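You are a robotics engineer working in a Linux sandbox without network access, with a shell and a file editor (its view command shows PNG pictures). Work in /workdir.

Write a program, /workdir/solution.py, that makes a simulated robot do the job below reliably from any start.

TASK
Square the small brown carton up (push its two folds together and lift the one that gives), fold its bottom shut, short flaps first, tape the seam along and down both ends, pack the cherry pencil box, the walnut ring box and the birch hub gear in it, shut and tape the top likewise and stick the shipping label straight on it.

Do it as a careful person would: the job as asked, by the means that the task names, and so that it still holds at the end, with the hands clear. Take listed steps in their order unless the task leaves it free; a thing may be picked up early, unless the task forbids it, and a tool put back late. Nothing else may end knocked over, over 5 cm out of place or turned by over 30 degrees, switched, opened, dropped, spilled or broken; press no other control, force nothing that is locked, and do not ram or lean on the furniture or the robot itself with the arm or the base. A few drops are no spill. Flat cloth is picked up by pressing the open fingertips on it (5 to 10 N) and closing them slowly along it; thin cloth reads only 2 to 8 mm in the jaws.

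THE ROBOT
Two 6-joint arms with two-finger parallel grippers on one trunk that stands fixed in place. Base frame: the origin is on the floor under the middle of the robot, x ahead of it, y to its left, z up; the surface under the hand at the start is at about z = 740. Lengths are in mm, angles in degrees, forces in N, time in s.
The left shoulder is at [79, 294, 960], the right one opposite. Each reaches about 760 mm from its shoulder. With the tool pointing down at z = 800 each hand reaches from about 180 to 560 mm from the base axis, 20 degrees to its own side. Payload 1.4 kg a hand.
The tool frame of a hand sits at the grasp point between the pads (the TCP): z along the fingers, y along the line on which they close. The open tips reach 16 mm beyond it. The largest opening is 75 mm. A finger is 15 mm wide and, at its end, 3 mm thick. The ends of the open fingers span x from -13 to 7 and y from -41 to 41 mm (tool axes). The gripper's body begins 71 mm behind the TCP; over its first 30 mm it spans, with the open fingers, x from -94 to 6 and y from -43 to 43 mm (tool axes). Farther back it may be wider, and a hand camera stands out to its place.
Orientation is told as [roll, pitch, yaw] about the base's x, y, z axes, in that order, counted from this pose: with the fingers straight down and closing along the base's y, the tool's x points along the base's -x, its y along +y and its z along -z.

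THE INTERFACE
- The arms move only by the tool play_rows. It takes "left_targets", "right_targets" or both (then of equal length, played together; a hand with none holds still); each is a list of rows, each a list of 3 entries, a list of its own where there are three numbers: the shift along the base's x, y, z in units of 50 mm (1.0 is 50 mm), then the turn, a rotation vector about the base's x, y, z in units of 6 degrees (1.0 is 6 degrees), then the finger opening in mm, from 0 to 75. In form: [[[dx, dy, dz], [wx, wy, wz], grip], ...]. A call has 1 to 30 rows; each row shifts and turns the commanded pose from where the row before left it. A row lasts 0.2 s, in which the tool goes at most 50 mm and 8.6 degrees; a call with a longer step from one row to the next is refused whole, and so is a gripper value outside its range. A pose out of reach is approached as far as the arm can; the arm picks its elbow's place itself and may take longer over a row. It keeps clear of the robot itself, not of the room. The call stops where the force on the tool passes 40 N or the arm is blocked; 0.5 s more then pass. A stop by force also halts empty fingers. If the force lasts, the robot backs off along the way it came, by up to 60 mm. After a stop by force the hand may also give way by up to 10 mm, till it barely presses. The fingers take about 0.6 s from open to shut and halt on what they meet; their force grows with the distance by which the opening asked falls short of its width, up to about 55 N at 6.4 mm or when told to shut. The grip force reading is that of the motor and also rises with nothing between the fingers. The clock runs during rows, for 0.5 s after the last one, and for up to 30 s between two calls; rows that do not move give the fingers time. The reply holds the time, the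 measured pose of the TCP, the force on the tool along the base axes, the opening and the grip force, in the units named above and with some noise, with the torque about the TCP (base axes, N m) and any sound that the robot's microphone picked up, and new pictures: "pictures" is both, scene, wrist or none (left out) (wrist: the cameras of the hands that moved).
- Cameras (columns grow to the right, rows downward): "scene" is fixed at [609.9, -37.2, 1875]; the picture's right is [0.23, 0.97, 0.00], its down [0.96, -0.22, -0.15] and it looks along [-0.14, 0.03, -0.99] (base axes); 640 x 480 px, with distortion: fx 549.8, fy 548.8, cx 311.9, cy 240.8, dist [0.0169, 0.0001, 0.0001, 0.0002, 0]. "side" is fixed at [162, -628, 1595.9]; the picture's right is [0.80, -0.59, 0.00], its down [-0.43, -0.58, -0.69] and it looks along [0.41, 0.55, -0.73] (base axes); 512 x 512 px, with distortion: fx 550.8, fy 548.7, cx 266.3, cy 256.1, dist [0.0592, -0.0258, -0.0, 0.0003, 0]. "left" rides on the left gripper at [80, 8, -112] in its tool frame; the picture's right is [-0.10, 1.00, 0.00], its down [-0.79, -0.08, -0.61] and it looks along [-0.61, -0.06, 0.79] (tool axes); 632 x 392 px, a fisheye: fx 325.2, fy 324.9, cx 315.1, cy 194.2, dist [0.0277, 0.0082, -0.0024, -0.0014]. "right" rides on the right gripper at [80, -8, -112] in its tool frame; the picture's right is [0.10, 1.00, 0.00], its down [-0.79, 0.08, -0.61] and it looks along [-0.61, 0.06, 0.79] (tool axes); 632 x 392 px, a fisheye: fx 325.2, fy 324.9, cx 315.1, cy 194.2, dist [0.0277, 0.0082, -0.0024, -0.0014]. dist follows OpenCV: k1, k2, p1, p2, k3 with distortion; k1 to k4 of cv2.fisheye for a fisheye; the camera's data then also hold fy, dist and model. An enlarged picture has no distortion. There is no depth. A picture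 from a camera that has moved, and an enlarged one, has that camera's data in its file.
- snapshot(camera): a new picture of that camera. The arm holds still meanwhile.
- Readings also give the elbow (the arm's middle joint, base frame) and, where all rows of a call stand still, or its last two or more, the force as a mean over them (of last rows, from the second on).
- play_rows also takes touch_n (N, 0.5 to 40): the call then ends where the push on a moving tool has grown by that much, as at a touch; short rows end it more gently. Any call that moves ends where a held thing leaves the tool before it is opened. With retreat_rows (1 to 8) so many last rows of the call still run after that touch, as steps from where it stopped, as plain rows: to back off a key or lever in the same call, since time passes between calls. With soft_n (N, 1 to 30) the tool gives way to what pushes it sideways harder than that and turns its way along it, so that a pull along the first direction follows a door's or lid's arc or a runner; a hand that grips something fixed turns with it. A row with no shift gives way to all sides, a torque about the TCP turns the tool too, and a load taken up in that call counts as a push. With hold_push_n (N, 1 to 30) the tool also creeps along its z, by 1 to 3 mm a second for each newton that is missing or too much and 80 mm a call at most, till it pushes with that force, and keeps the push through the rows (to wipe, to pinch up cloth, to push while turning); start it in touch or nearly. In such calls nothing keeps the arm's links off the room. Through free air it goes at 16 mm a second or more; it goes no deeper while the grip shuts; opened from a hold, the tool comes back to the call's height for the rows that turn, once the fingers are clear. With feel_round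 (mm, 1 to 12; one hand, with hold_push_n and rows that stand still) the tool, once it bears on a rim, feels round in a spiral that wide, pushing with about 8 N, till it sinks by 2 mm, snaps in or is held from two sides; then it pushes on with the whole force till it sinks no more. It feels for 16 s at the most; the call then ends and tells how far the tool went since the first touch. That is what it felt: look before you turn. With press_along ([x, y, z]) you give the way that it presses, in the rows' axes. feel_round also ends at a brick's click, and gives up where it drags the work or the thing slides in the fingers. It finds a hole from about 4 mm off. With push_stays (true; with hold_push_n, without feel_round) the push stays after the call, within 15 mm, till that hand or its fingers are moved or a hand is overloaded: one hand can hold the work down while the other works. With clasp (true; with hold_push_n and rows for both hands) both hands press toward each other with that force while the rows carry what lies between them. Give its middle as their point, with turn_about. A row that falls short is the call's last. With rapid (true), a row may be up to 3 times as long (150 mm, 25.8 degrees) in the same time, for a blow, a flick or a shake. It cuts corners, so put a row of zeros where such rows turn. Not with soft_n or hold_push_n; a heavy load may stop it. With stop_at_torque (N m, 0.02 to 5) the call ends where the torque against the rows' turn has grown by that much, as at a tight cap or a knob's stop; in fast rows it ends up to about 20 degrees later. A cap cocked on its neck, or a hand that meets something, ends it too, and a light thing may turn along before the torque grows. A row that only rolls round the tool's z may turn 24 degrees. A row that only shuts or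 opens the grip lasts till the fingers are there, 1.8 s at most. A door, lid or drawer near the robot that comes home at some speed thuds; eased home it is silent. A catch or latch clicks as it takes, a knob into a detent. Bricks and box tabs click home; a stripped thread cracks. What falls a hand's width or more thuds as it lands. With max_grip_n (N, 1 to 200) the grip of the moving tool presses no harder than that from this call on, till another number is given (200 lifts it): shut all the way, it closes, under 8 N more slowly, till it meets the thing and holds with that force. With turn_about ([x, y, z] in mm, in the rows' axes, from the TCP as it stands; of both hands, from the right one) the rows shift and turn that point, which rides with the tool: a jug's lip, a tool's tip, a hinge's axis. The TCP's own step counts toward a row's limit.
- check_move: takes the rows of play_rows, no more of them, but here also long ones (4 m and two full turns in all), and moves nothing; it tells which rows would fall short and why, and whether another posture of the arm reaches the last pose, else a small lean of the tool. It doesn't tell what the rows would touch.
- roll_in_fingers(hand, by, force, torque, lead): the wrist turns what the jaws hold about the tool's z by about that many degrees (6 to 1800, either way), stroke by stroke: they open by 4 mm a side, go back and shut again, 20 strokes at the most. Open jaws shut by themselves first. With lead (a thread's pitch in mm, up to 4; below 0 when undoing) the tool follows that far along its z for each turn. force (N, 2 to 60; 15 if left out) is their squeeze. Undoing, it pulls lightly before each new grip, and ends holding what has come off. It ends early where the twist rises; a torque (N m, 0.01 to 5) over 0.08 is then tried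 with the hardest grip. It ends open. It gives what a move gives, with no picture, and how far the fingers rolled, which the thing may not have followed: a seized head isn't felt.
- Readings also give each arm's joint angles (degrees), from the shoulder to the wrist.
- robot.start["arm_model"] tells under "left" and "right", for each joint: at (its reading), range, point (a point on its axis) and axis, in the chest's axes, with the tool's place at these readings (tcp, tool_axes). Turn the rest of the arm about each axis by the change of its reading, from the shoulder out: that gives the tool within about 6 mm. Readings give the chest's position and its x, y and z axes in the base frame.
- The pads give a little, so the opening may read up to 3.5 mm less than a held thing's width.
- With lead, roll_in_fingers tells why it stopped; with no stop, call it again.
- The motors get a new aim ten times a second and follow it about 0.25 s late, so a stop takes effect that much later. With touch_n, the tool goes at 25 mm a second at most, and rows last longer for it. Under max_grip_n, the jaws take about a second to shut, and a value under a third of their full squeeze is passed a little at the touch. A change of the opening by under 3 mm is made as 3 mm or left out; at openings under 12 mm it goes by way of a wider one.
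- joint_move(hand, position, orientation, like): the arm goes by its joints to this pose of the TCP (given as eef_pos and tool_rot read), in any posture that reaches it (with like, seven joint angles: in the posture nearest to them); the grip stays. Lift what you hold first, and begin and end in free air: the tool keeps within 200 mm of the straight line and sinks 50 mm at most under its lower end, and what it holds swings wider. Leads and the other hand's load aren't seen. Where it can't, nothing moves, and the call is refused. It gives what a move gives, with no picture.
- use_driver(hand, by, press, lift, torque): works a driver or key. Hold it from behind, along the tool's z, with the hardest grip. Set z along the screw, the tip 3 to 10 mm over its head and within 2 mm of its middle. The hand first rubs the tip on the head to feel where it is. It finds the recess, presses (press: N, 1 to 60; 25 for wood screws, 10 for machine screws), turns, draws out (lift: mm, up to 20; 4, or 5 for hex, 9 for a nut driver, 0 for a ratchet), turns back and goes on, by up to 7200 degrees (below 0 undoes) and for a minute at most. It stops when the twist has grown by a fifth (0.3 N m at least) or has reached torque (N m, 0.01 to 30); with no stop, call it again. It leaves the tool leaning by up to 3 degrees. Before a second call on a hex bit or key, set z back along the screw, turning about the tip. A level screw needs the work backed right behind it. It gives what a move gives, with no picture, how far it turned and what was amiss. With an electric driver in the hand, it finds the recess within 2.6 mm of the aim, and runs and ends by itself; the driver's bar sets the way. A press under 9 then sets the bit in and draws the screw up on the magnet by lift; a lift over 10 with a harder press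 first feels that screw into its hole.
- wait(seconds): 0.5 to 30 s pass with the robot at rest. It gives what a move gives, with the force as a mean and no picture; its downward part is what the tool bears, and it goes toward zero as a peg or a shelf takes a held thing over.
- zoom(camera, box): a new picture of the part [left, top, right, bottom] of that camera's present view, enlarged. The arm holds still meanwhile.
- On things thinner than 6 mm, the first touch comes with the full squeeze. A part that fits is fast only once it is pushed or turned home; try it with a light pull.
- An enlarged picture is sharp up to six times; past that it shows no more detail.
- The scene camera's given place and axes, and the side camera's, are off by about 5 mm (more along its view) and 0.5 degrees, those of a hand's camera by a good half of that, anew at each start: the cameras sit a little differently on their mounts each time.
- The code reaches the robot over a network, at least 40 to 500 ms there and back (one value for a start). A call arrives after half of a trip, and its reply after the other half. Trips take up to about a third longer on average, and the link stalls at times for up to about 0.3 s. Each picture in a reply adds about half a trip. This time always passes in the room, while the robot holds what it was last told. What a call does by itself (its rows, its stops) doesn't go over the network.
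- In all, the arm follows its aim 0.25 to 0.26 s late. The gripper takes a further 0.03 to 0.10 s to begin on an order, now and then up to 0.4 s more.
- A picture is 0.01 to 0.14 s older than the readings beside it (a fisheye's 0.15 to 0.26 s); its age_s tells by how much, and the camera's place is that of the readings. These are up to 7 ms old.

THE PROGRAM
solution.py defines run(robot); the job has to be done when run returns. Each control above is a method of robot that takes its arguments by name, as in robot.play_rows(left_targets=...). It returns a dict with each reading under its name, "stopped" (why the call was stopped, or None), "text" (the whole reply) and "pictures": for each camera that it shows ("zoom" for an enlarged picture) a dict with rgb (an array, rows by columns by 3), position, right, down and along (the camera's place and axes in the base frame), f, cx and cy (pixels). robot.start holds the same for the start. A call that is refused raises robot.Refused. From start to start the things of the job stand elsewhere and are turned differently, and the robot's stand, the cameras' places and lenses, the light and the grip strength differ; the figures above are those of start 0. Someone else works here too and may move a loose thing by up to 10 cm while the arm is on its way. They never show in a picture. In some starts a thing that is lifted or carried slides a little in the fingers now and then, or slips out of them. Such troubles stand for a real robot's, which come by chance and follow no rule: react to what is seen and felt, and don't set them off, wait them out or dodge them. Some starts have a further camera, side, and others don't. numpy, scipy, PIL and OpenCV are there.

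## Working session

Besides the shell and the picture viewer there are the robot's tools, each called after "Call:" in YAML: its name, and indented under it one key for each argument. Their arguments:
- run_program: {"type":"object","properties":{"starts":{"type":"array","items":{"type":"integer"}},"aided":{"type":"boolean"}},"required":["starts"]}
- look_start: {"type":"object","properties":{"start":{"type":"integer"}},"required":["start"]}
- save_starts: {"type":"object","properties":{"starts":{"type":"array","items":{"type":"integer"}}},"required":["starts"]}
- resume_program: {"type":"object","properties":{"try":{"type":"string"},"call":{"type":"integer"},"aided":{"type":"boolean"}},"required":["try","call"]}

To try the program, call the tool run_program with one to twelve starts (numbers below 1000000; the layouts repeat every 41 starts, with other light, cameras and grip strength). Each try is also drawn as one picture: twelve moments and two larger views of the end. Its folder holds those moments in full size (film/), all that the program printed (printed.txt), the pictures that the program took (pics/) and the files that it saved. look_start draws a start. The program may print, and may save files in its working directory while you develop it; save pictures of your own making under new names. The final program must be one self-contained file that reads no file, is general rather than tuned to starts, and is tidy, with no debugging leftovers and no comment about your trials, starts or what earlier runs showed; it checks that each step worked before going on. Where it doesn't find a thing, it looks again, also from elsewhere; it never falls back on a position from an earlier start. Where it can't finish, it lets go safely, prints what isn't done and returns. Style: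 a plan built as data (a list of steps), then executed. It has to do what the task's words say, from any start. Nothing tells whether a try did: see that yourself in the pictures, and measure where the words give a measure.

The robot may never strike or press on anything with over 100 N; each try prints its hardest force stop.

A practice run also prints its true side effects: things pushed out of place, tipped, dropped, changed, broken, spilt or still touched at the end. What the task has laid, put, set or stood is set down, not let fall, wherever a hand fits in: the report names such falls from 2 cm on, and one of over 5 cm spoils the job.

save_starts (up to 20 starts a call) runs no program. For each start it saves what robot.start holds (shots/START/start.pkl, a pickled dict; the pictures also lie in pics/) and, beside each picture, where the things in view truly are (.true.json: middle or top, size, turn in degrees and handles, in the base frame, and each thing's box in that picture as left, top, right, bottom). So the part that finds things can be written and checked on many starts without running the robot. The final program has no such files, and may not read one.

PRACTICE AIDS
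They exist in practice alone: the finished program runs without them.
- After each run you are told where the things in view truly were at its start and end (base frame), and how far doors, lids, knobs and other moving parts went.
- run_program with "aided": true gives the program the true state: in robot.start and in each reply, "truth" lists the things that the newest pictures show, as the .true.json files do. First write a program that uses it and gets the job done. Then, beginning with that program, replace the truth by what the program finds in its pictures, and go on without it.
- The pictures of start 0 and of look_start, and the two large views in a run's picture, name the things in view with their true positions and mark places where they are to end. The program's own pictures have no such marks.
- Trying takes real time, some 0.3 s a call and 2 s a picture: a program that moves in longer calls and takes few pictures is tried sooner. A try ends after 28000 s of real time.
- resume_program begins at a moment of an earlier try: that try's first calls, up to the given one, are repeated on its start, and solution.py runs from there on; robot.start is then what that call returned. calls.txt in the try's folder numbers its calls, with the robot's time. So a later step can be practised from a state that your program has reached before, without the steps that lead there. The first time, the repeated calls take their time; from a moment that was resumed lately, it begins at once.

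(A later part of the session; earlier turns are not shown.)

```bash
cd /workdir; cat src/e_job.py src/e_survey.py src/f_form.py
```

```text
# ----------------------------------------------------------------------------- the workplace

PARKED = vec(-10, -25, 110, 55, 90, 0)
WORK_YAW = -39.0                                        # the carton's heading at which both arms reach all they must


def together(*poses):
    """Waypoints by hand, from a row of poses of both hands."""
    return {hand: [pose[hand] for pose in poses] for hand in poses[0]}


def backed(at, by, grip=None):
    """The same pose, drawn back along the fingers."""
    return At(at.p - by * at.R[:, 2], at.R, at.grip if grip is None else grip, STILL)


def raised(at, by, grip=None):
    return At(at.p + by * Z, at.R, at.grip if grip is None else grip, STILL)


class Job:
    """The robot and what it knows of the things on the table."""

    def __init__(self, rig):
        self.rig, self.eyes, self.arms = rig, rig.eyes, rig.arms
        self.move, self.left, self.right = rig.move, rig.left, rig.right
        self.table, self.box, self.spot, self.places, self.taken = None, None, None, {}, {}

    def things(self, *without):
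        return [block for thing, place in self.places.items() if thing not in without for block in thing.blocks(place)]

    def loose(self, *without):
        return self.things(*without) + (self.box.plates() if self.box else [])

    def walls(self):
        return [] if self.table is None else set_down(WALLS, *self.table)

    def blocks(self, *without):
        return self.loose(*without) + self.walls()

    def margin(self, points):
        """How far inside the table's edges these points lie."""
        top = TABLE_TOP.model(self.table)[0]
        return (top.half - np.abs((points - top.c) @ top.axes))[..., :2].min(-1)

    def ease(self, hand, poses, opening, blocks):
        """How much the arm has to spare in these poses, in its joints and all round; below 0 they will not do."""
        q = np.array([self.arms[hand].joints(at) for at in poses])
        if leeway(q).min() < 9:
            return leeway(q).min() - 9
        balls = arm_balls(hand, q, opening)
        room = [block.gap(balls).min() for block in blocks] + [(balls[:, 4:, 2] - balls[:, 4:, 3]).min() - TABLE + 8]
        return min(leeway(q).min() - 9, gap_to_trunk(balls).min() - 15, 2 * min(room) - 10)

    def go(self, **goals):
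        for hand, goal in goals.items():
            self.rig.travel(hand, goal, self.blocks())

    def park(self, *hands):
        self.go(**{hand: PARKED for hand in hands if norm(self.arms[hand].q - PARKED) > 10})

    def look_from_elsewhere(self, hand, target, sights, **options):
        q, sight = self.eyes.vantage(hand, target, self.blocks(), sights, **options)
        self.go(**{hand: q})
        sights.append(sight)
        return self.eyes.look(hand)

    def fit_box(self, views, **spread):
        """Fits the carton's outline; the numbers named may be about so far from what is believed."""
        loose = dict.fromkeys(NUMBERS[4:], 1.5) if self.box.shear > 5 else {}
        spread = {'x': 12, 'y': 12, 'yaw': 5, **loose, **spread}

        def model(numbers):
            return self.box.but(**dict(zip(spread, numbers))).plates()

        guess = np.array([self.box[name] for name in spread])
        turned = [guess + a * (np.arange(len(guess)) == 2) for a in (0, -8, 8, -16, 16, -26, 26)]
        views = [view.without(self.things(PLACARD)) for view in views]
        guesses = [guess] + [search([self.eyes.updated(view)], model, turned, grid(120, 8))[1] for view in views[:2]]
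        found = self.eyes.locate(views, model, guesses, list(spread.values()))
        if found is not None:
            self.box = self.box.but(**dict(zip(spread, found)))
        return found is not None

    def fit_thing(self, views, thing):
        place = self.places[thing]
        turned = [place + (0, 0, a) for a in np.linspace(-45, 45, 13) if abs(a) <= thing.period / 2]
        views = [view.without(self.loose(thing)) for view in views]
        guesses = [place] + [search([self.eyes.updated(view)], thing.model, turned, grid(130, 5), thing.kind, 5)[1] for view in views]
        found = self.eyes.locate(views, thing.model, guesses, (10, 10, 6), kind=thing.kind)
        if found is not None:
            self.places[thing] = found
        return found is not None

    def seek(self, name, fits, middle, size, hands, free):
        """Looks from above and from these hands until the views fit; the free hands may move for a better look."""
        views, sights = [self.eyes.look(around=middle, size=size)] + [self.eyes.look(hand) for hand in hands], []
        for hand in (*free, *free, None):
            if fits(views):
                return
            if hand:
                views = [self.look_from_elsewhere(hand, middle, sights), self.eyes.look(around=middle, size=size)]
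        raise Fault(f'the {name} is not to be seen')

    def find(self, thing, *hands, free=()):
        middle = thing.model(self.places[thing])[0].c
        self.seek(thing.name, lambda views: self.fit_thing(views, thing), middle, thing.span + 240, hands, free)
        return self.places[thing]

    def find_box(self, *hands, free=(), **spread):
        self.seek('carton', lambda views: self.fit_box(views, **spread), self.box.middle, 520, hands, free)
        return self.box

    def study_box(self, hands=HANDS, looks=2, **spread):
        """Looks at the carton from several sides, which also tells where the hands truly are."""
        views, sights = [self.eyes.look(around=self.box.middle, size=520)], []
        for hand in hands:
            for _ in range(looks):
                views.append(self.look_from_elsewhere(hand, self.box.middle, sights))
            self.park(hand)
        if not self.fit_box(views, **spread):
            self.find_box(free=hands, **spread)
        return self.box


# ----------------------------------------------------------------------------- picking and putting

class Hold:
    """A hand's hold on a thing: the fingertips and the tool axes, in the thing's own axes."""

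    def __init__(self, hand, thing, tip, R):
        self.hand, self.thing, self.tip, self.R = hand, thing, vec(*tip), R
        self.opening = min(75, thing.width + 30)

    def at(self, place, up=0, back=0, grip=None):
        axes = turn(place[2] * Z)
        return backed(At(vec(place[0], place[1], TABLE + up) + axes @ self.tip, axes @ self.R), back, grip)

    def in_hand(self, points):
        return (points - self.tip) @ self.R + TIP

    def cargo(self):
        return np.c_[self.in_hand(self.thing.balls[:, :3]), self.thing.balls[:, 3]]

    def ease(self, job, place, blocks):
        return job.ease(self.hand, [self.at(place, *offset) for offset in ((0, 0), (25, 70))], self.opening, blocks)


def easiest(job, holds):
    """Of these holds on a thing, the easiest and the thing's place as it counts for that hold; None if none will do."""
    thing, blocks = holds[0].thing, job.blocks(holds[0].thing)
    ways = [(hold, job.places[thing] + (0, 0, a)) for hold in holds for a in range(0, 360, thing.period)]
    ease = [min(hold.ease(job, place, blocks), 25) for hold, place in ways]
    return ways[np.argmax(ease)] if max(ease) >= 0 else None


def holds_it(job, hold):
    return -5 < job.arms[hold.hand].width - hold.thing.width < 3


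def check_hold(job, hold):
    if not holds_it(job, hold):
        raise Fault(f'the {hold.thing.name} is not in the fingers')


def reach_for(job, hold):
    """Brings the open fingers round a thing, looking on the way; false if it is not where it was."""
    hand, thing = hold.hand, hold.thing
    job.go(**{hand: hold.at(job.places[thing], 25, 70, hold.opening)})
    for speed, offsets in ((15, [(25, 40), (25, 10)]), (8, [(0, 0)])):
        before, q = job.places[thing], job.arms[hand].q
        place = job.find(thing, hand, free=[hand])
        if norm(hold.at(place).p - hold.at(before).p) > 20 or abs(place[2] - before[2]) > 20 or norm(job.arms[hand].q - q) > 15:
            return False
        job.move(speed, **{hand: [hold.at(place, *offset) for offset in offsets]})
        job.rig.settle(hand, within=2.5)
    return True


def pick(job, *holds):
    """Takes a thing up from the table by one of these holds."""
    thing = holds[0].thing
    for _ in range(6):
        if not (way := easiest(job, holds)):
            raise Fault(f'the {thing.name} is out of reach')
        hold, job.places[thing] = way
        if not reach_for(job, hold):
            continue
        hand, arm, place = hold.hand, job.arms[hold.hand], job.places[thing]
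        job.move(rows=5, **{hand: At(grip=0)})
        job.rig.show('grip', [hand])
        if holds_it(job, hold):
            arm.load, arm.cargo = (thing.weight, hold.in_hand(thing.middle)), hold.cargo()
            job.taken.setdefault(thing, []).append(job.places.pop(thing))
            job.move(15, **{hand: [hold.at(place, 30), hold.at(place, 50, 60)]})
            check_hold(job, hold)
            return hold
        job.move(rows=3, **{hand: At(grip=hold.opening)})
        job.move(20, **{hand: hold.at(place, 25, 70)})
    raise Fault(f'the {thing.name} could not be taken')


def release(job, hold, by):
    arm = job.arms[hold.hand]
    check_hold(job, hold)
    arm.load = arm.cargo = None
    job.move(rows=2, **{hold.hand: At(push=-1 * Z)})
    job.move(rows=4, **{hold.hand: At(grip=min(75, hold.thing.width + by), push=STILL)})


def put(job, hold, place):
    """Sets what is held down on the table."""
    hand = hold.hand
    job.arms[hand].point = TIP
    job.go(**{hand: hold.at(place, 50, 60)})
    job.move(15, **{hand: [hold.at(place, 30), hold.at(place, 15)]})
    job.move(5, **{hand: hold.at(place)})
    release(job, hold, 30)
    job.move(20, **{hand: hold.at(place, 25, 70)})
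    job.places[hold.thing] = np.array(place, float)

# ----------------------------------------------------------------------------- the survey

LOOKOUTS = {LEFT: ((-120, 380), (60, 230)), RIGHT: ((-120, -430), (60, -230))}      # places on the table, in its axes


def find_table(job):
    """Finds the placard, and from there the table, whose back and left edges are walls."""
    def fitted(thing, views, guesses, reach):
        found = [search(some, thing.model, guesses, grid(reach, 13), thing.kind, 13)[1] for some in (views, views[:1], views[1:3])]
        return job.eyes.locate(views, thing.model, found, (20, 20, 4), 0.45, kind=thing.kind)

    views = []
    for swing in (0, -25, 12):
        job.go(**dict.fromkeys(HANDS, PARKED - swing * np.eye(6)[0]))
        views = [job.eyes.look(camera) for camera in ('scene', *HANDS)] + views
        placard = fitted(PLACARD, views, [vec(700, -100, a) for a in range(-48, 49, 6)], 420)
        if placard is not None:
            job.places[PLACARD] = placard
            guesses = [placard - 220 * heading(placard[2]) + a * Z for a in range(-16, 17, 2)]
            job.table = fitted(TABLE_TOP, [view.without(job.things()) for view in views], guesses, 200)
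            if job.table is not None:
                return
    raise Fault('the table is not to be seen')


def scan(job, view, thing, yaws):
    """The places on the table where a view may show a thing, each with how well it does."""
    step, view = np.clip(thing.span / 25, 5, 10), job.eyes.updated(view).without(job.loose())
    spots = grid(900, step) + job.table * LEVEL + TABLE * Z
    pixels = view.project(spots + thing.shape[0].c[2] * Z)
    near = ndimage.maximum_filter(np.where(view.hidden, 0, view.image(thing.kind)), 15)
    spots = spots[view.shows(pixels) & (job.margin(spots) > 0) & (sample(near, pixels) > 0.4)]
    tiles = [spots[(spots // 200 == tile).all(1)] for tile in np.unique(spots // 200, axis=0)]
    return [search([view], thing.rough, [vec(*tile.mean(0)[:2], a) for a in yaws], tile - tile.mean(0), thing.kind, step) for tile in tiles]


def look_round(job, sights):
    views = [job.eyes.look()]
    for hand, spots in LOOKOUTS.items():
        for x, y in spots:
            target = set_down([standing(x, y, STILL)], *job.table)[0].c
            views.append(job.look_from_elsewhere(hand, target, sights.setdefault((x, y), []), distance=(400, 560), height=(45, 85)))
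        job.park(hand)
    return views


def discover(job, thing, views, sights):
    """Searches the whole table for a thing, and has a closer look at the likeliest places."""
    yaws = job.table[2] + (np.arange(-54, 55, 6) if thing.period == 360 else np.arange(0, thing.period, 6))
    for looked in range(3):
        found = sorted(((*f, view) for view in views for f in scan(job, view, thing, yaws)), key=lambda f: -f[0])
        for score, job.places[thing], view in [f for f in found if f[0] > 0.45 - 0.06 * looked][:3]:
            if job.fit_thing([view, job.eyes.look(around=thing.model(job.places[thing])[0].c, size=thing.span + 240)], thing):
                return
            del job.places[thing]
        views[:] = views[-5:] + look_round(job, sights)
    raise Fault(f'the {thing.name} is not to be seen')


def survey(job):
    """Finds everything; what is found is left out of the search for the rest."""
    sights = {}
    views = look_round(job, sights)
    for thing in (FLAT_CARTON, GUN, LABEL, *ITEMS):
        discover(job, thing, views, sights)
    x, y, yaw = job.places.pop(FLAT_CARTON)
    job.box = max((flat_box(x, y, wrap(yaw + a)) for a in (0, 180)), key=lambda box: slots_shown(job, box, views))


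def slots_shown(job, box, views):
    """How dark the flat carton is where the slots between its upper flaps should be."""
    points = np.array([[box.at(-35 + off, 3, up) for up in (*range(15, 70, 6), *range(-170, -110, 6))] for off in range(-15, 16)])
    darkness = []
    for view in map(job.eyes.updated, views):
        pixels = view.project(points)
        whole = view.shows(pixels).all(0)
        if whole.sum() > 6:
            profile = sample(view.rgb.sum(-1), pixels[:, whole]).mean(1)
            darkness.append(1 - profile.min() / np.median(profile))
    return np.mean(darkness or [0])

# ----------------------------------------------------------------------------- forming the carton

FORMING = 410, 0, -75                                   # where the tube is stood to be squared


def at_fold(box, hand, out, up, lean):
    """The shut fingers beyond one fold of the flat carton, their flat side toward it."""
    inward = SIDE[hand] * box.u
    return At(box.middle * LEVEL - (186 + out) * inward + (TABLE + up) * Z, aim(tan(lean) * inward - Z, box.up), 0, STILL)


def open_flat(job):
    """Pushes the two folds together and lifts the right one, so that the carton opens into a tube."""
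    lean = {LEFT: 22, RIGHT: 0}
    job.go(**{hand: at_fold(job.box, hand, 20, 90, lean[hand]) for hand in HANDS})
    box = job.find_box(*HANDS)
    u, out = box.u, {LEFT: 10, RIGHT: 18}
    job.move(**{hand: at_fold(box, hand, out[hand], 14, lean[hand]) for hand in HANDS})
    job.move(6, **{hand: At(at_fold(box, hand, out[hand], -4, 0).p, push=-5 * Z) for hand in HANDS})
    for hand in HANDS:
        print('touch', hand, job.eyes.touched(hand, TABLE + 3 * sin(lean[hand])))
    job.move(8, left=At(job.left.now.p, push=10 * u - 24 * Z), right=at_fold(box, RIGHT, -4, 4, 0))
    job.move(rows=4, right=At(at_fold(box, RIGHT, -6, 4, 0).p, push=-14 * u))
    job.move(rows=4, right=At(push=-22 * u))
    job.rig.show('pushed')
    corner = box.middle * LEVEL + TABLE * Z + ((job.left.now.p - box.middle) @ u + LENGTH + 3) * u

    def lifting(angle, force=0, out=6):
        return At(corner + (out + WIDTH * cos(angle)) * u + (1 + WIDTH * sin(angle) - np.interp(angle, (10, 60), (0, 18))) * Z,
                  aim(-tan(np.interp(angle, (28, 70, 90), (0, 5, 20))) * u - Z, box.up), 0, -force * u)

    job.move(rows=4, right=lifting(9, 22))
    job.move(right=[lifting(a, np.interp(a, (10, 16, 25, 35, 60, 75), (22, 20, 14, 10, 4, 2)))
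                    for a in (11, 13, 16, *range(20, 86, 5))])
    job.rig.show('up')
    job.move(right=[*map(lifting, (70, 55, 40, 25)), lifting(20, out=46), raised(lifting(20, out=46), 110)])
    job.move(rows=3, left=At(push=STILL))
    job.move(left=At(job.left.goal.p - 25 * u + 110 * Z))
    middle = corner - (LENGTH - WIDTH * cos(26)) / 2 * u
    job.box = box.but(x=middle[0], y=middle[1], shear=26)
    if job.find_box(*HANDS, free=HANDS, shear=10)['shear'] < 14:
        raise Fault('the carton stayed flat')


def stand_on_flaps(job):
    """Pinches the upper bottom flap of the lying tube and swings the tube onto its top flaps."""
    def swinging(angle, way, up=0, grip=None, back=0, pitch=0):
        box, end = job.box, job.box.but(ON_FLAPS, **dict(zip(NUMBERS, FORMING)))
        u = heading(box.yaw + way * (end.yaw - box.yaw))
        rim = turn(-angle * u) @ np.cross(u, Z)
        hinge = (1 - way) * (box.crease(FAR)[0] - 40 * box.u) + way * (end.crease(FAR)[0] - 40 * end.u)
        hinge[2] = TABLE + (HEIGHT + FLAP) * sin(angle) + (5 + WIDTH * sin(box.shear)) * cos(angle) + up
        inward = -turn(-pitch * u) @ rim
        return At(hinge + 52 * rim - back * inward, aim(inward + tan(30) * u, -u), grip, STILL)

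    job.park(RIGHT)
    job.go(left=swinging(0, 0, 50, 55, 25, 38))
    job.find_box(LEFT, shear=3)
    job.move(left=swinging(0, 0, -4, 55, 25, 38))
    job.move(10, left=swinging(0, 0, -2, 55, -8, 38))
    job.move(rows=5, left=swinging(0, 0, 15, 0, -4, 38))
    job.rig.show('pinch')
    if job.left.width < 1.2:
        job.move(left=backed(job.left.goal, 40, 55))
        raise Fault('the fingers missed the bottom flap')
    job.move(20, left=[swinging(38, 0.1, 25), swinging(60, 0.6, 25), swinging(90, 1, 25)])
    job.move(8, left=swinging(90, 1, -1))
    job.move(rows=3, left=At(grip=30))
    job.move(left=backed(job.left.goal, 80))
    job.box = job.box.but(ON_FLAPS, **dict(zip(NUMBERS, FORMING)))
    job.study_box([LEFT], 1, shear=5)


def on_diagonal(box, shear, out=0, up=0, force=0):
    """The sides of the shut fingers on the two sharp corners of the standing tube."""
    diagonal, poses = unit(LENGTH * box.u + WIDTH * box.s), {}
    ahead = cos(52) * np.cross(Z, diagonal) - sin(52) * Z
    half = np.hypot(LENGTH + WIDTH * cos(shear), WIDTH * sin(shear)) / 2
    for hand in HANDS:
        inward = SIDE[hand] * diagonal
        poses[hand] = At(box.middle - (half + 5 + out) * inward + 30 * ahead + up * Z,
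                         aim(ahead + tan(17) * inward, np.cross(diagonal, -ahead)), 0, force * inward)
    return poses


def square_up(job):
    """Squeezes the long diagonal past square, so far that the tube springs back square."""
    shear = 138
    for attempt in range(4):
        job.go(**on_diagonal(job.box, job.box.shear, 45, 60))
        box = job.find_box(*HANDS, shear=4)
        job.move(**on_diagonal(box, box.shear, 25))
        job.move(8, **together(on_diagonal(box, box.shear, 3),
                               *(on_diagonal(box, a, force=3) for a in np.linspace(box.shear + 15, shear, 4))))
        job.rig.show('squeezed'); job.rig.seen()
        job.move(10, **together(on_diagonal(box, 100), on_diagonal(box, 80, 25)))
        job.move(**on_diagonal(box, 80, 45, 110))
        job.box = box.but(yaw=yaw_of(LENGTH * box.u + WIDTH * box.s) - atan2(WIDTH, LENGTH), shear=88)
        box = job.find_box(*HANDS, shear=10)
        if box.shear > 86.5:
            return
        shear += 90 - box.shear
    raise Fault('the carton does not stay square')
```

```bash
cd /workdir; cat src/g_flaps.py src/h_tape.py src/i_turn.py
```

```text
# ----------------------------------------------------------------------------- the flaps

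def pinching_short_flap(box, flap, angle=0, force=0):
    """The right hand's hold on either short flap."""
    hinge, crease, inward = box.crease(flap)
    along = cos(angle) * Z + sin(angle) * inward
    return At(hinge + 20 * crease + 46 * along, aim(tan(47 if flap == LEFT else 55) * crease - along, -crease), None, -force * Z)


def pinch(job, hand, pose, flaps):
    """Takes a flap between the fingers; pose gives the grasp for the carton as it is found."""
    job.go(**{hand: backed(pose(job.box), 65, 50)})
    job.find_box(hand, **flaps)
    job.move(15, **{hand: [backed(pose(job.box), 50), pose(job.box)]})
    job.move(rows=4, **{hand: At(grip=0)})
    job.rig.show('pinch', [hand])
    if job.arms[hand].width < 1.2:
        job.move(20, **{hand: [At(grip=40), backed(pose(job.box), 65)]})
        raise Fault('the fingers missed the flap')


def let_go(job, hand, back=85, grip=30):
    job.move(rows=3, **{hand: At(grip=grip, push=STILL)})
    job.move(20, **{hand: backed(job.arms[hand].goal, back)})


def take_short_flap(job, flap):
    """Pinches a short flap and carries the carton by it to its place of work."""
    job.park(LEFT)
    pinch(job, RIGHT, lambda box: pinching_short_flap(box, flap, box[flap]), dict(shear=3, right=5))
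    start, job.box = job.box, job.box.but(x=job.spot[0], y=job.spot[1], yaw=WORK_YAW)
    lift = (start.stance == ON_FLAPS) * 6
    job.move(10, 3, right=[raised(pinching_short_flap(box, flap, -lift), 2 * lift + 1) for box in (start, job.box)])
    job.rig.seen()
    job.move(6, 3, right=pinching_short_flap(job.box, flap))


def shift_box(job):
    take_short_flap(job, RIGHT)
    let_go(job, RIGHT)
    job.find_box(RIGHT, free=[RIGHT], shear=3, right=5)


def crease_short_flap(job, flap):
    """Breaks a short flap's stiff crease by bending it in the fingers."""
    take_short_flap(job, flap)
    job.move(8, 4, right=[pinching_short_flap(job.box, flap, a, force=2) for a in (10, 25, 40, 58)])
    job.rig.seen()
    job.move(8, 6, right=[pinching_short_flap(job.box, flap, a, force=1) for a in (40, 27, 22)])
    let_go(job, RIGHT)
    job.box = job.box.but(**{flap: 24})


def on_flap(box, flap, angle, radius, R, force=0, along=0):
    """The shut fingertips on the outside of a flap that is folded by this angle."""
    hinge, crease, inward = box.crease(flap)
    way, outside = sin(angle) * inward + cos(angle) * Z, sin(angle) * Z - cos(angle) * inward
    thick = BOARD / 2 + np.abs(outside @ R) @ vec(7.5, 3, 0)
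    return At(hinge + along * crease + radius * way + thick * outside, R, 0, -force * outside)


def on_short_flap(box, hand, angle, force=0, radius=None):
    inward = box.crease(hand)[2]
    if hand == LEFT:
        lean, tilt = np.interp(angle, (0, 60, 90, 120, 150), (25, 35, 35, 28, 15)), np.interp(angle, (0, 45, 120), (20, 12, 4))
        along, camera = 0, -inward
    else:
        lean, tilt = np.interp(angle, (0, 60, 90), (12, 20, 24)), np.interp(angle, (0, 45, 90), (35, 28, 24))
        along, camera = np.interp(angle, (45, 90), (0, 14)), -inward - tan(np.interp(angle, (0, 90), (36, 44))) * box.w
    return on_flap(box, hand, angle, radius or np.interp(angle, (30, 90), (68, 62)),
                   aim(tan(lean) * inward + tan(tilt) * box.w - Z, camera), force, along)


def fold_short_flaps(job):
    """Pushes both short flaps in; the left is bent so far that it stays, the right hand keeps the right one down."""
    def pushing(angle, force=0, radius=None):
        return {hand: on_short_flap(job.box, hand, min(angle, end), force, radius)
                for hand, end in ((LEFT, 180), (RIGHT, 92))}

    start = min(job.box[LEFT], job.box[RIGHT])
    job.go(**dict(reversed(pushing(start - 25, 0, 125).items())))
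    job.find_box(*HANDS, shear=3, left=5, right=5)
    job.move(15, **together(pushing(start - 28, 0, 72), pushing(start - 12)))
    job.move(8, **together(*(pushing(a, np.interp(a - start, (0, 25), (0.5, 4.2))) for a in np.linspace(start, 92, 6))))
    job.rig.show('92'); job.rig.seen()
    job.move(8, **together(*(pushing(a, 4) for a in (110, 130, 156))))
    job.rig.show('156'); job.rig.seen()
    job.move(10, **together(pushing(130, 3), pushing(110, 2.5), pushing(92, 2.5)))
    job.move(15, left=[on_short_flap(job.box, LEFT, 60), on_short_flap(job.box, LEFT, 25, 0, 130)])
    job.box = job.box.but(left=88, right=90)


def pinching_far_flap(box, angle=0, moment=0):
    along = cos(angle) * Z - sin(angle) * box.w
    return At(box.crease(FAR)[0] - 83 * box.u + 48 * along, aim(tan(60) * box.u - along, -along), None,
              -4 * moment * Z, moment * box.u)


def on_near_flap(box, angle, force=0, radius=None):
    R = aim(tan(np.interp(angle, (0, 90), (33, 40))) * box.w - tan(np.interp(angle, (0, 90), (18, 28))) * box.u - Z, -box.w)
    return on_flap(box, NEAR, angle, radius or np.interp(angle, (50, 90), (68, 60)), R, force, np.interp(angle, (40, 90), (0, 15)))


def on_far_flap(box, angle, force=0, radius=None, grip=26):
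    """The left hand's farther finger on the far flap; at the end the nearer one is on the near flap."""
    at = on_flap(box, FAR, angle, radius or np.interp(angle, (40, 90), (66, 62)), aim(tan(38) * box.u - Z, -box.u), force, -30)
    return At(at.p - (grip / 2 + np.interp(angle, (60, 90), (3, 1.5))) * box.w, at.R, grip, at.push)


def against_each_other(box, near, far):
    """The right hand pushes the near flap, and the left, which holds the far one, pushes back."""
    at, hold = on_near_flap(box, near, np.interp(near, (0, 25), (1, 6.5))), pinching_far_flap(box, far, 0.3)
    return {RIGHT: at, LEFT: At(hold.p, hold.R, None, hold.push[:3] - at.push[:3] * LEVEL,
                                hold.push[3:] - np.cross(at.p - hold.p, at.push[:3]) * Z / 1000)}


def fold_long_flaps(job):
    """The left hand bends the far flap over the short ones, which frees the right hand to push the near one shut."""
    pinch(job, LEFT, lambda box: pinching_far_flap(box, box[FAR]), dict(shear=3))
    box = job.box
    job.move(8, 4, left=[pinching_far_flap(box, a, m) for a, m in ((8, 0.12), (20, 0.2), (32, 0.25), (44, 0.3))])
    job.move(10, right=raised(job.right.goal, 12))
    job.move(right=on_flap(box, RIGHT, 15, 110, on_short_flap(box, RIGHT, 15).R, along=-20))
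    job.move(8, 4, left=pinching_far_flap(box, 63, 0.3))
    job.rig.show('far'); job.rig.seen()
    job.box = box.but(far=62, right=86)
    job.go(right=on_near_flap(box, -20, 0, 125))
    box = job.find_box(RIGHT, x=6, y=6, yaw=3, shear=3, far=6)
    job.move(15, right=on_near_flap(box, -14, 0, 68))
    for angles in (((0, 63), (12, 63), (25, 63)), ((38, 55), (50, 46)), ((62, 44), (75, 44), (85, 44), (93, 44))):
        job.move(8, **together(*(against_each_other(box, *pair) for pair in angles)))
        job.rig.show(f'near {angles[-1]}'); job.rig.seen()
        if norm(job.right.now.p - job.right.goal.p) > 25:
            raise Fault('the near flap does not give')


def hold_long_flaps(job):
    """The left hand leaves the far flap, pushes it shut from outside and ends with a finger on either long flap."""
    job.move(rows=3, right=At(on_near_flap(job.box, 90).p, push=-15 * Z), left=At(push=job.left.push * 0.7))
    job.move(8, left=pinching_far_flap(job.box, 26, 0.05))
    let_go(job, LEFT, 70)
    job.box = job.box.but(near=90, right=90, left=90, far=20)
    job.go(left=on_far_flap(job.box, -5, 0, 135))
    box = job.find_box(LEFT, shear=2, far=8)
    job.move(rows=3, right=At(on_near_flap(box, 90).p, push=-15 * Z))
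    job.move(15, left=[on_far_flap(box, box[FAR] - 22, 0, 100), on_far_flap(box, box[FAR] - 16)])
    for angles in ((box[FAR], 35, 48), (62, 76, 88)):
        job.move(8, left=[on_far_flap(box, a, np.interp(a, (box[FAR], 45), (1, 6))) for a in angles])
        job.rig.show(f'far {angles[-1]}'); job.rig.seen()
    job.move(rows=5, left=on_far_flap(box, 90, 19), right=At(push=-4 * Z))
    job.move(15, right=backed(job.right.goal, 60))
    job.box = box.but(far=90)
    job.find_box(RIGHT, shear=2, far=3, near=3)
    job.rig.show('held')

# ----------------------------------------------------------------------------- the tape gun

ROLLER, ROLLER_RADIUS = vec(141.5, -50.5, 31), 12.0
FOR_TURNING = Hold(RIGHT, GUN, (-60, -17.5, 8), aim(tan(32) * X - Z, -X))
FOR_TAPING = Hold(RIGHT, GUN, (-47, -17.5, 9), aim(tan(15) * X - Z, X))


def place_for_gun(job):
    """The place nearest to the gun's own where the right hand can take it by either hold."""
    home, others = job.places[GUN], job.blocks(GUN)
    line = range(-120, 121, 15)
    places = [vec(x, y, a) + home for x in line for y in line for a in range(0, 91, 6)]

    def cost(place):
        return norm((place - home) * LEVEL + (turn(place[2] * Z) - turn(home[2] * Z)) @ GUN.middle) + (place - home)[2] / 4

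    for place in sorted(places, key=cost):
        qs = np.array([job.right.joints(hold.at(place, up)) for hold in (FOR_TURNING, FOR_TAPING) for up in (0, 100)])
        if leeway(qs).min() > 11:
            balls = GUN.cover(place)
            if min(block.gap(np.vstack([balls, *arm_balls(RIGHT, qs, 60)])) for block in others) > 15:
                return place
    raise Fault('there is no room to turn the tape gun')


def turn_gun(job):
    place = place_for_gun(job)
    put(job, pick(job, FOR_TURNING), place)
    job.park(RIGHT)


def return_gun(job):
    put(job, pick(job, FOR_TURNING), job.taken[GUN][0])
    job.park(RIGHT)


def take_gun(job):
    job.park(RIGHT)
    job.right.point = pick(job, FOR_TAPING).in_hand(ROLLER)


def rolling(box, along, up, lean=0, push=None):
    """The gun hanging over the seam with its roller here, its handle leaning toward the left end."""
    down = sin(lean) * box.u - cos(lean) * Z
    return At(box.at(along, 0, up), aim(-box.w, down) @ FOR_TAPING.R, None, push)


def press_roller(job, at):
    """Presses the roller on, and learns from where it comes to rest how far off it was believed to be."""
    arm, way = job.right, unit(at.push[:3])
    job.move(rows=4, right=at)
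    job.rig.rest()
    beyond = (arm.now.p - at.p) @ way
    print('   beyond', beyond, arm.now.p - at.p)
    if abs(beyond) > 22:
        raise Fault('the roller does not bear on the carton')
    arm.point = arm.point - beyond * way @ arm.now.R


def on_far_edge(box, up=0, push=STILL):
    return At(box.at(-92, 60, 5 + up), aim(tan(52) * box.u - tan(36) * box.w - Z, -box.u), 0, push)


WALL, TOP = LENGTH / 2 + BOARD + ROLLER_RADIUS, BOARD / 2 + ROLLER_RADIUS


def roll(job, speed, *poses):
    job.move(speed, right=[rolling(job.box, *pose) for pose in poses])


def tape_right_end(job):
    box, u = job.box, job.box.u
    job.go(right=rolling(box, WALL + 35, 45, 0, STILL))
    roll(job, 15, (WALL + 22, 0), (WALL + 18, -50))
    job.rig.settle(RIGHT)
    roll(job, 5, (WALL + 2, -50))
    press_roller(job, rolling(box, WALL, -50, 0, -5.5 * u))
    roll(job, 6, (WALL, -48), (WALL, -7)); job.see('wall')
    job.move(rows=2, right=At(push=STILL))
    roll(job, 5, (WALL + 1, 6), (WALL - 7, TOP + 2), (WALL - 21, TOP + 2)); job.where('over')
    press_roller(job, rolling(box, WALL - 21, TOP, 0, -7 * Z))
    roll(job, 8, (WALL - 23, TOP), (45, TOP, 0, -9 * Z)); job.see('top')


def tape_left_end(job):
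    box, u = job.box, job.box.u
    job.move(rows=3, left=At(push=STILL))
    job.move(15, left=[raised(job.left.goal, 25), on_far_edge(box, 25)])
    job.move(6, left=on_far_edge(box))
    job.move(rows=4, left=on_far_edge(box, 0, -20 * Z)); job.rig.show('edge'); job.rig.seen()
    roll(job, 10, (-30, TOP, 25, -7 * Z), (22 - WALL, TOP, 50, -6 * Z)); job.see('end',-90)
    job.move(rows=2, right=At(push=STILL))
    roll(job, 5, (7 - WALL, TOP + 2, 55), (-WALL - 3, 5, 55), (-WALL - 2, -9, 55)); job.where('round')
    press_roller(job, rolling(box, -WALL, -9, 55, 5.5 * u)); job.see('left',-110)
    job.rig.seen()
    roll(job, 6, (-WALL, -11, 55), (-WALL, -50, 55)); job.see('down',-110)
    roll(job, 6, (-WALL, -52, 42, 4 * u)); job.where('42')
    roll(job, 6, (-WALL - 3, -53, 33, 2 * u)); job.where('33')
    roll(job, 6, (-WALL - 12, -53, 22, STILL)); job.where('22')
    roll(job, 12, (-WALL - 35, -45, 15), (-WALL - 35, 0, 15)); job.rig.seen()


def lay_gun_down(job):
    job.move(rows=3, left=At(push=STILL))
    job.move(left=backed(job.left.goal, 70))
    job.box = job.box.but(**dict.fromkeys(NUMBERS[4:], 90))
    job.park(LEFT)
    put(job, FOR_TAPING, job.taken[GUN][-1])
    job.park(RIGHT)
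    job.find_box(free=HANDS, shear=2)

# ----------------------------------------------------------------------------- turning the carton over

AXIS = 68.0                                             # from the taped bottom to the line about which the carton turns
ROLL_OVER = ((430, -70, 250, -56, 50), (462, -30, 310, -73, 80), (480, 5, 235, -85, 118), (415, 15, 90, -85, 180))


def clasping(x, y, height, yaw, roll, out=0, force=0):
    """Two left fingertips on the left end, which turn the carton, and the shut right ones as a pivot on the right end."""
    middle, u, w = vec(x, y, TABLE + height), heading(yaw), heading(yaw + 90)
    lean, toward, tilt = (np.interp(roll, (0, 50, 80, 118, 180), angles) for angles in
                          ((40, 13, -7, -24, -43), (28, 32, 36, 38, 34), (60, 60, 52, 42, 32)))
    down = turn(-roll * u) @ -Z
    return {LEFT: At(middle - (LENGTH / 2 + BOARD + 7.5 * abs(sin(lean)) + out) * u, aim(u + tan(lean) * down, down), 70, force * u),
            RIGHT: At(middle + (LENGTH / 2 + BOARD + 3 + out) * u, aim(sin(tilt) * w - cos(tilt) * Z - tan(toward) * u, 0.3 * u - w),
                      0, -force * u)}


def turn_over(job):
    """Clasps the carton by its ends and rolls it over in the air, so that it stands on its taped bottom."""
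    def standing_there(up=0, **options):
        return clasping(*job.box.middle[:2], FLAP + HEIGHT + BOARD - AXIS + up, job.box.yaw + job.box.shear - 90, 0, **options)

    def set_down_there(up=0, **options):
        return clasping(x, y, AXIS + up, yaw, 180, **options)

    x, y, _, yaw, _ = ROLL_OVER[-1]
    job.go(**standing_there(40, out=32))
    job.find_box(*HANDS, shear=2)
    job.move(10, **standing_there(out=15))
    job.rig.settle(*HANDS)
    job.move(5, **standing_there())
    job.move(rows=5, **standing_there(force=8)); job.rig.show('clasp'); job.rig.seen()
    job.move(12, 4, **together(standing_there(12, force=8), standing_there(24, force=8), clasping(*ROLL_OVER[0], force=8))); job.rig.show('up'); job.rig.seen()
    for pose in ROLL_OVER[1:]:
        job.move(12, 4, **clasping(*pose, force=8)); job.rig.show('roll'); job.rig.seen()
    job.move(5, **set_down_there(-3, force=8)); job.rig.show('down'); job.rig.seen()
    job.move(rows=5, **set_down_there())
    job.move(10, **together(set_down_there(3, out=15), set_down_there(10, out=40)))
    job.box = Box((x, y, yaw, 90, 0, 0, 0, 0), UPRIGHT)
    job.find_box(*HANDS, free=HANDS, shear=3)
```

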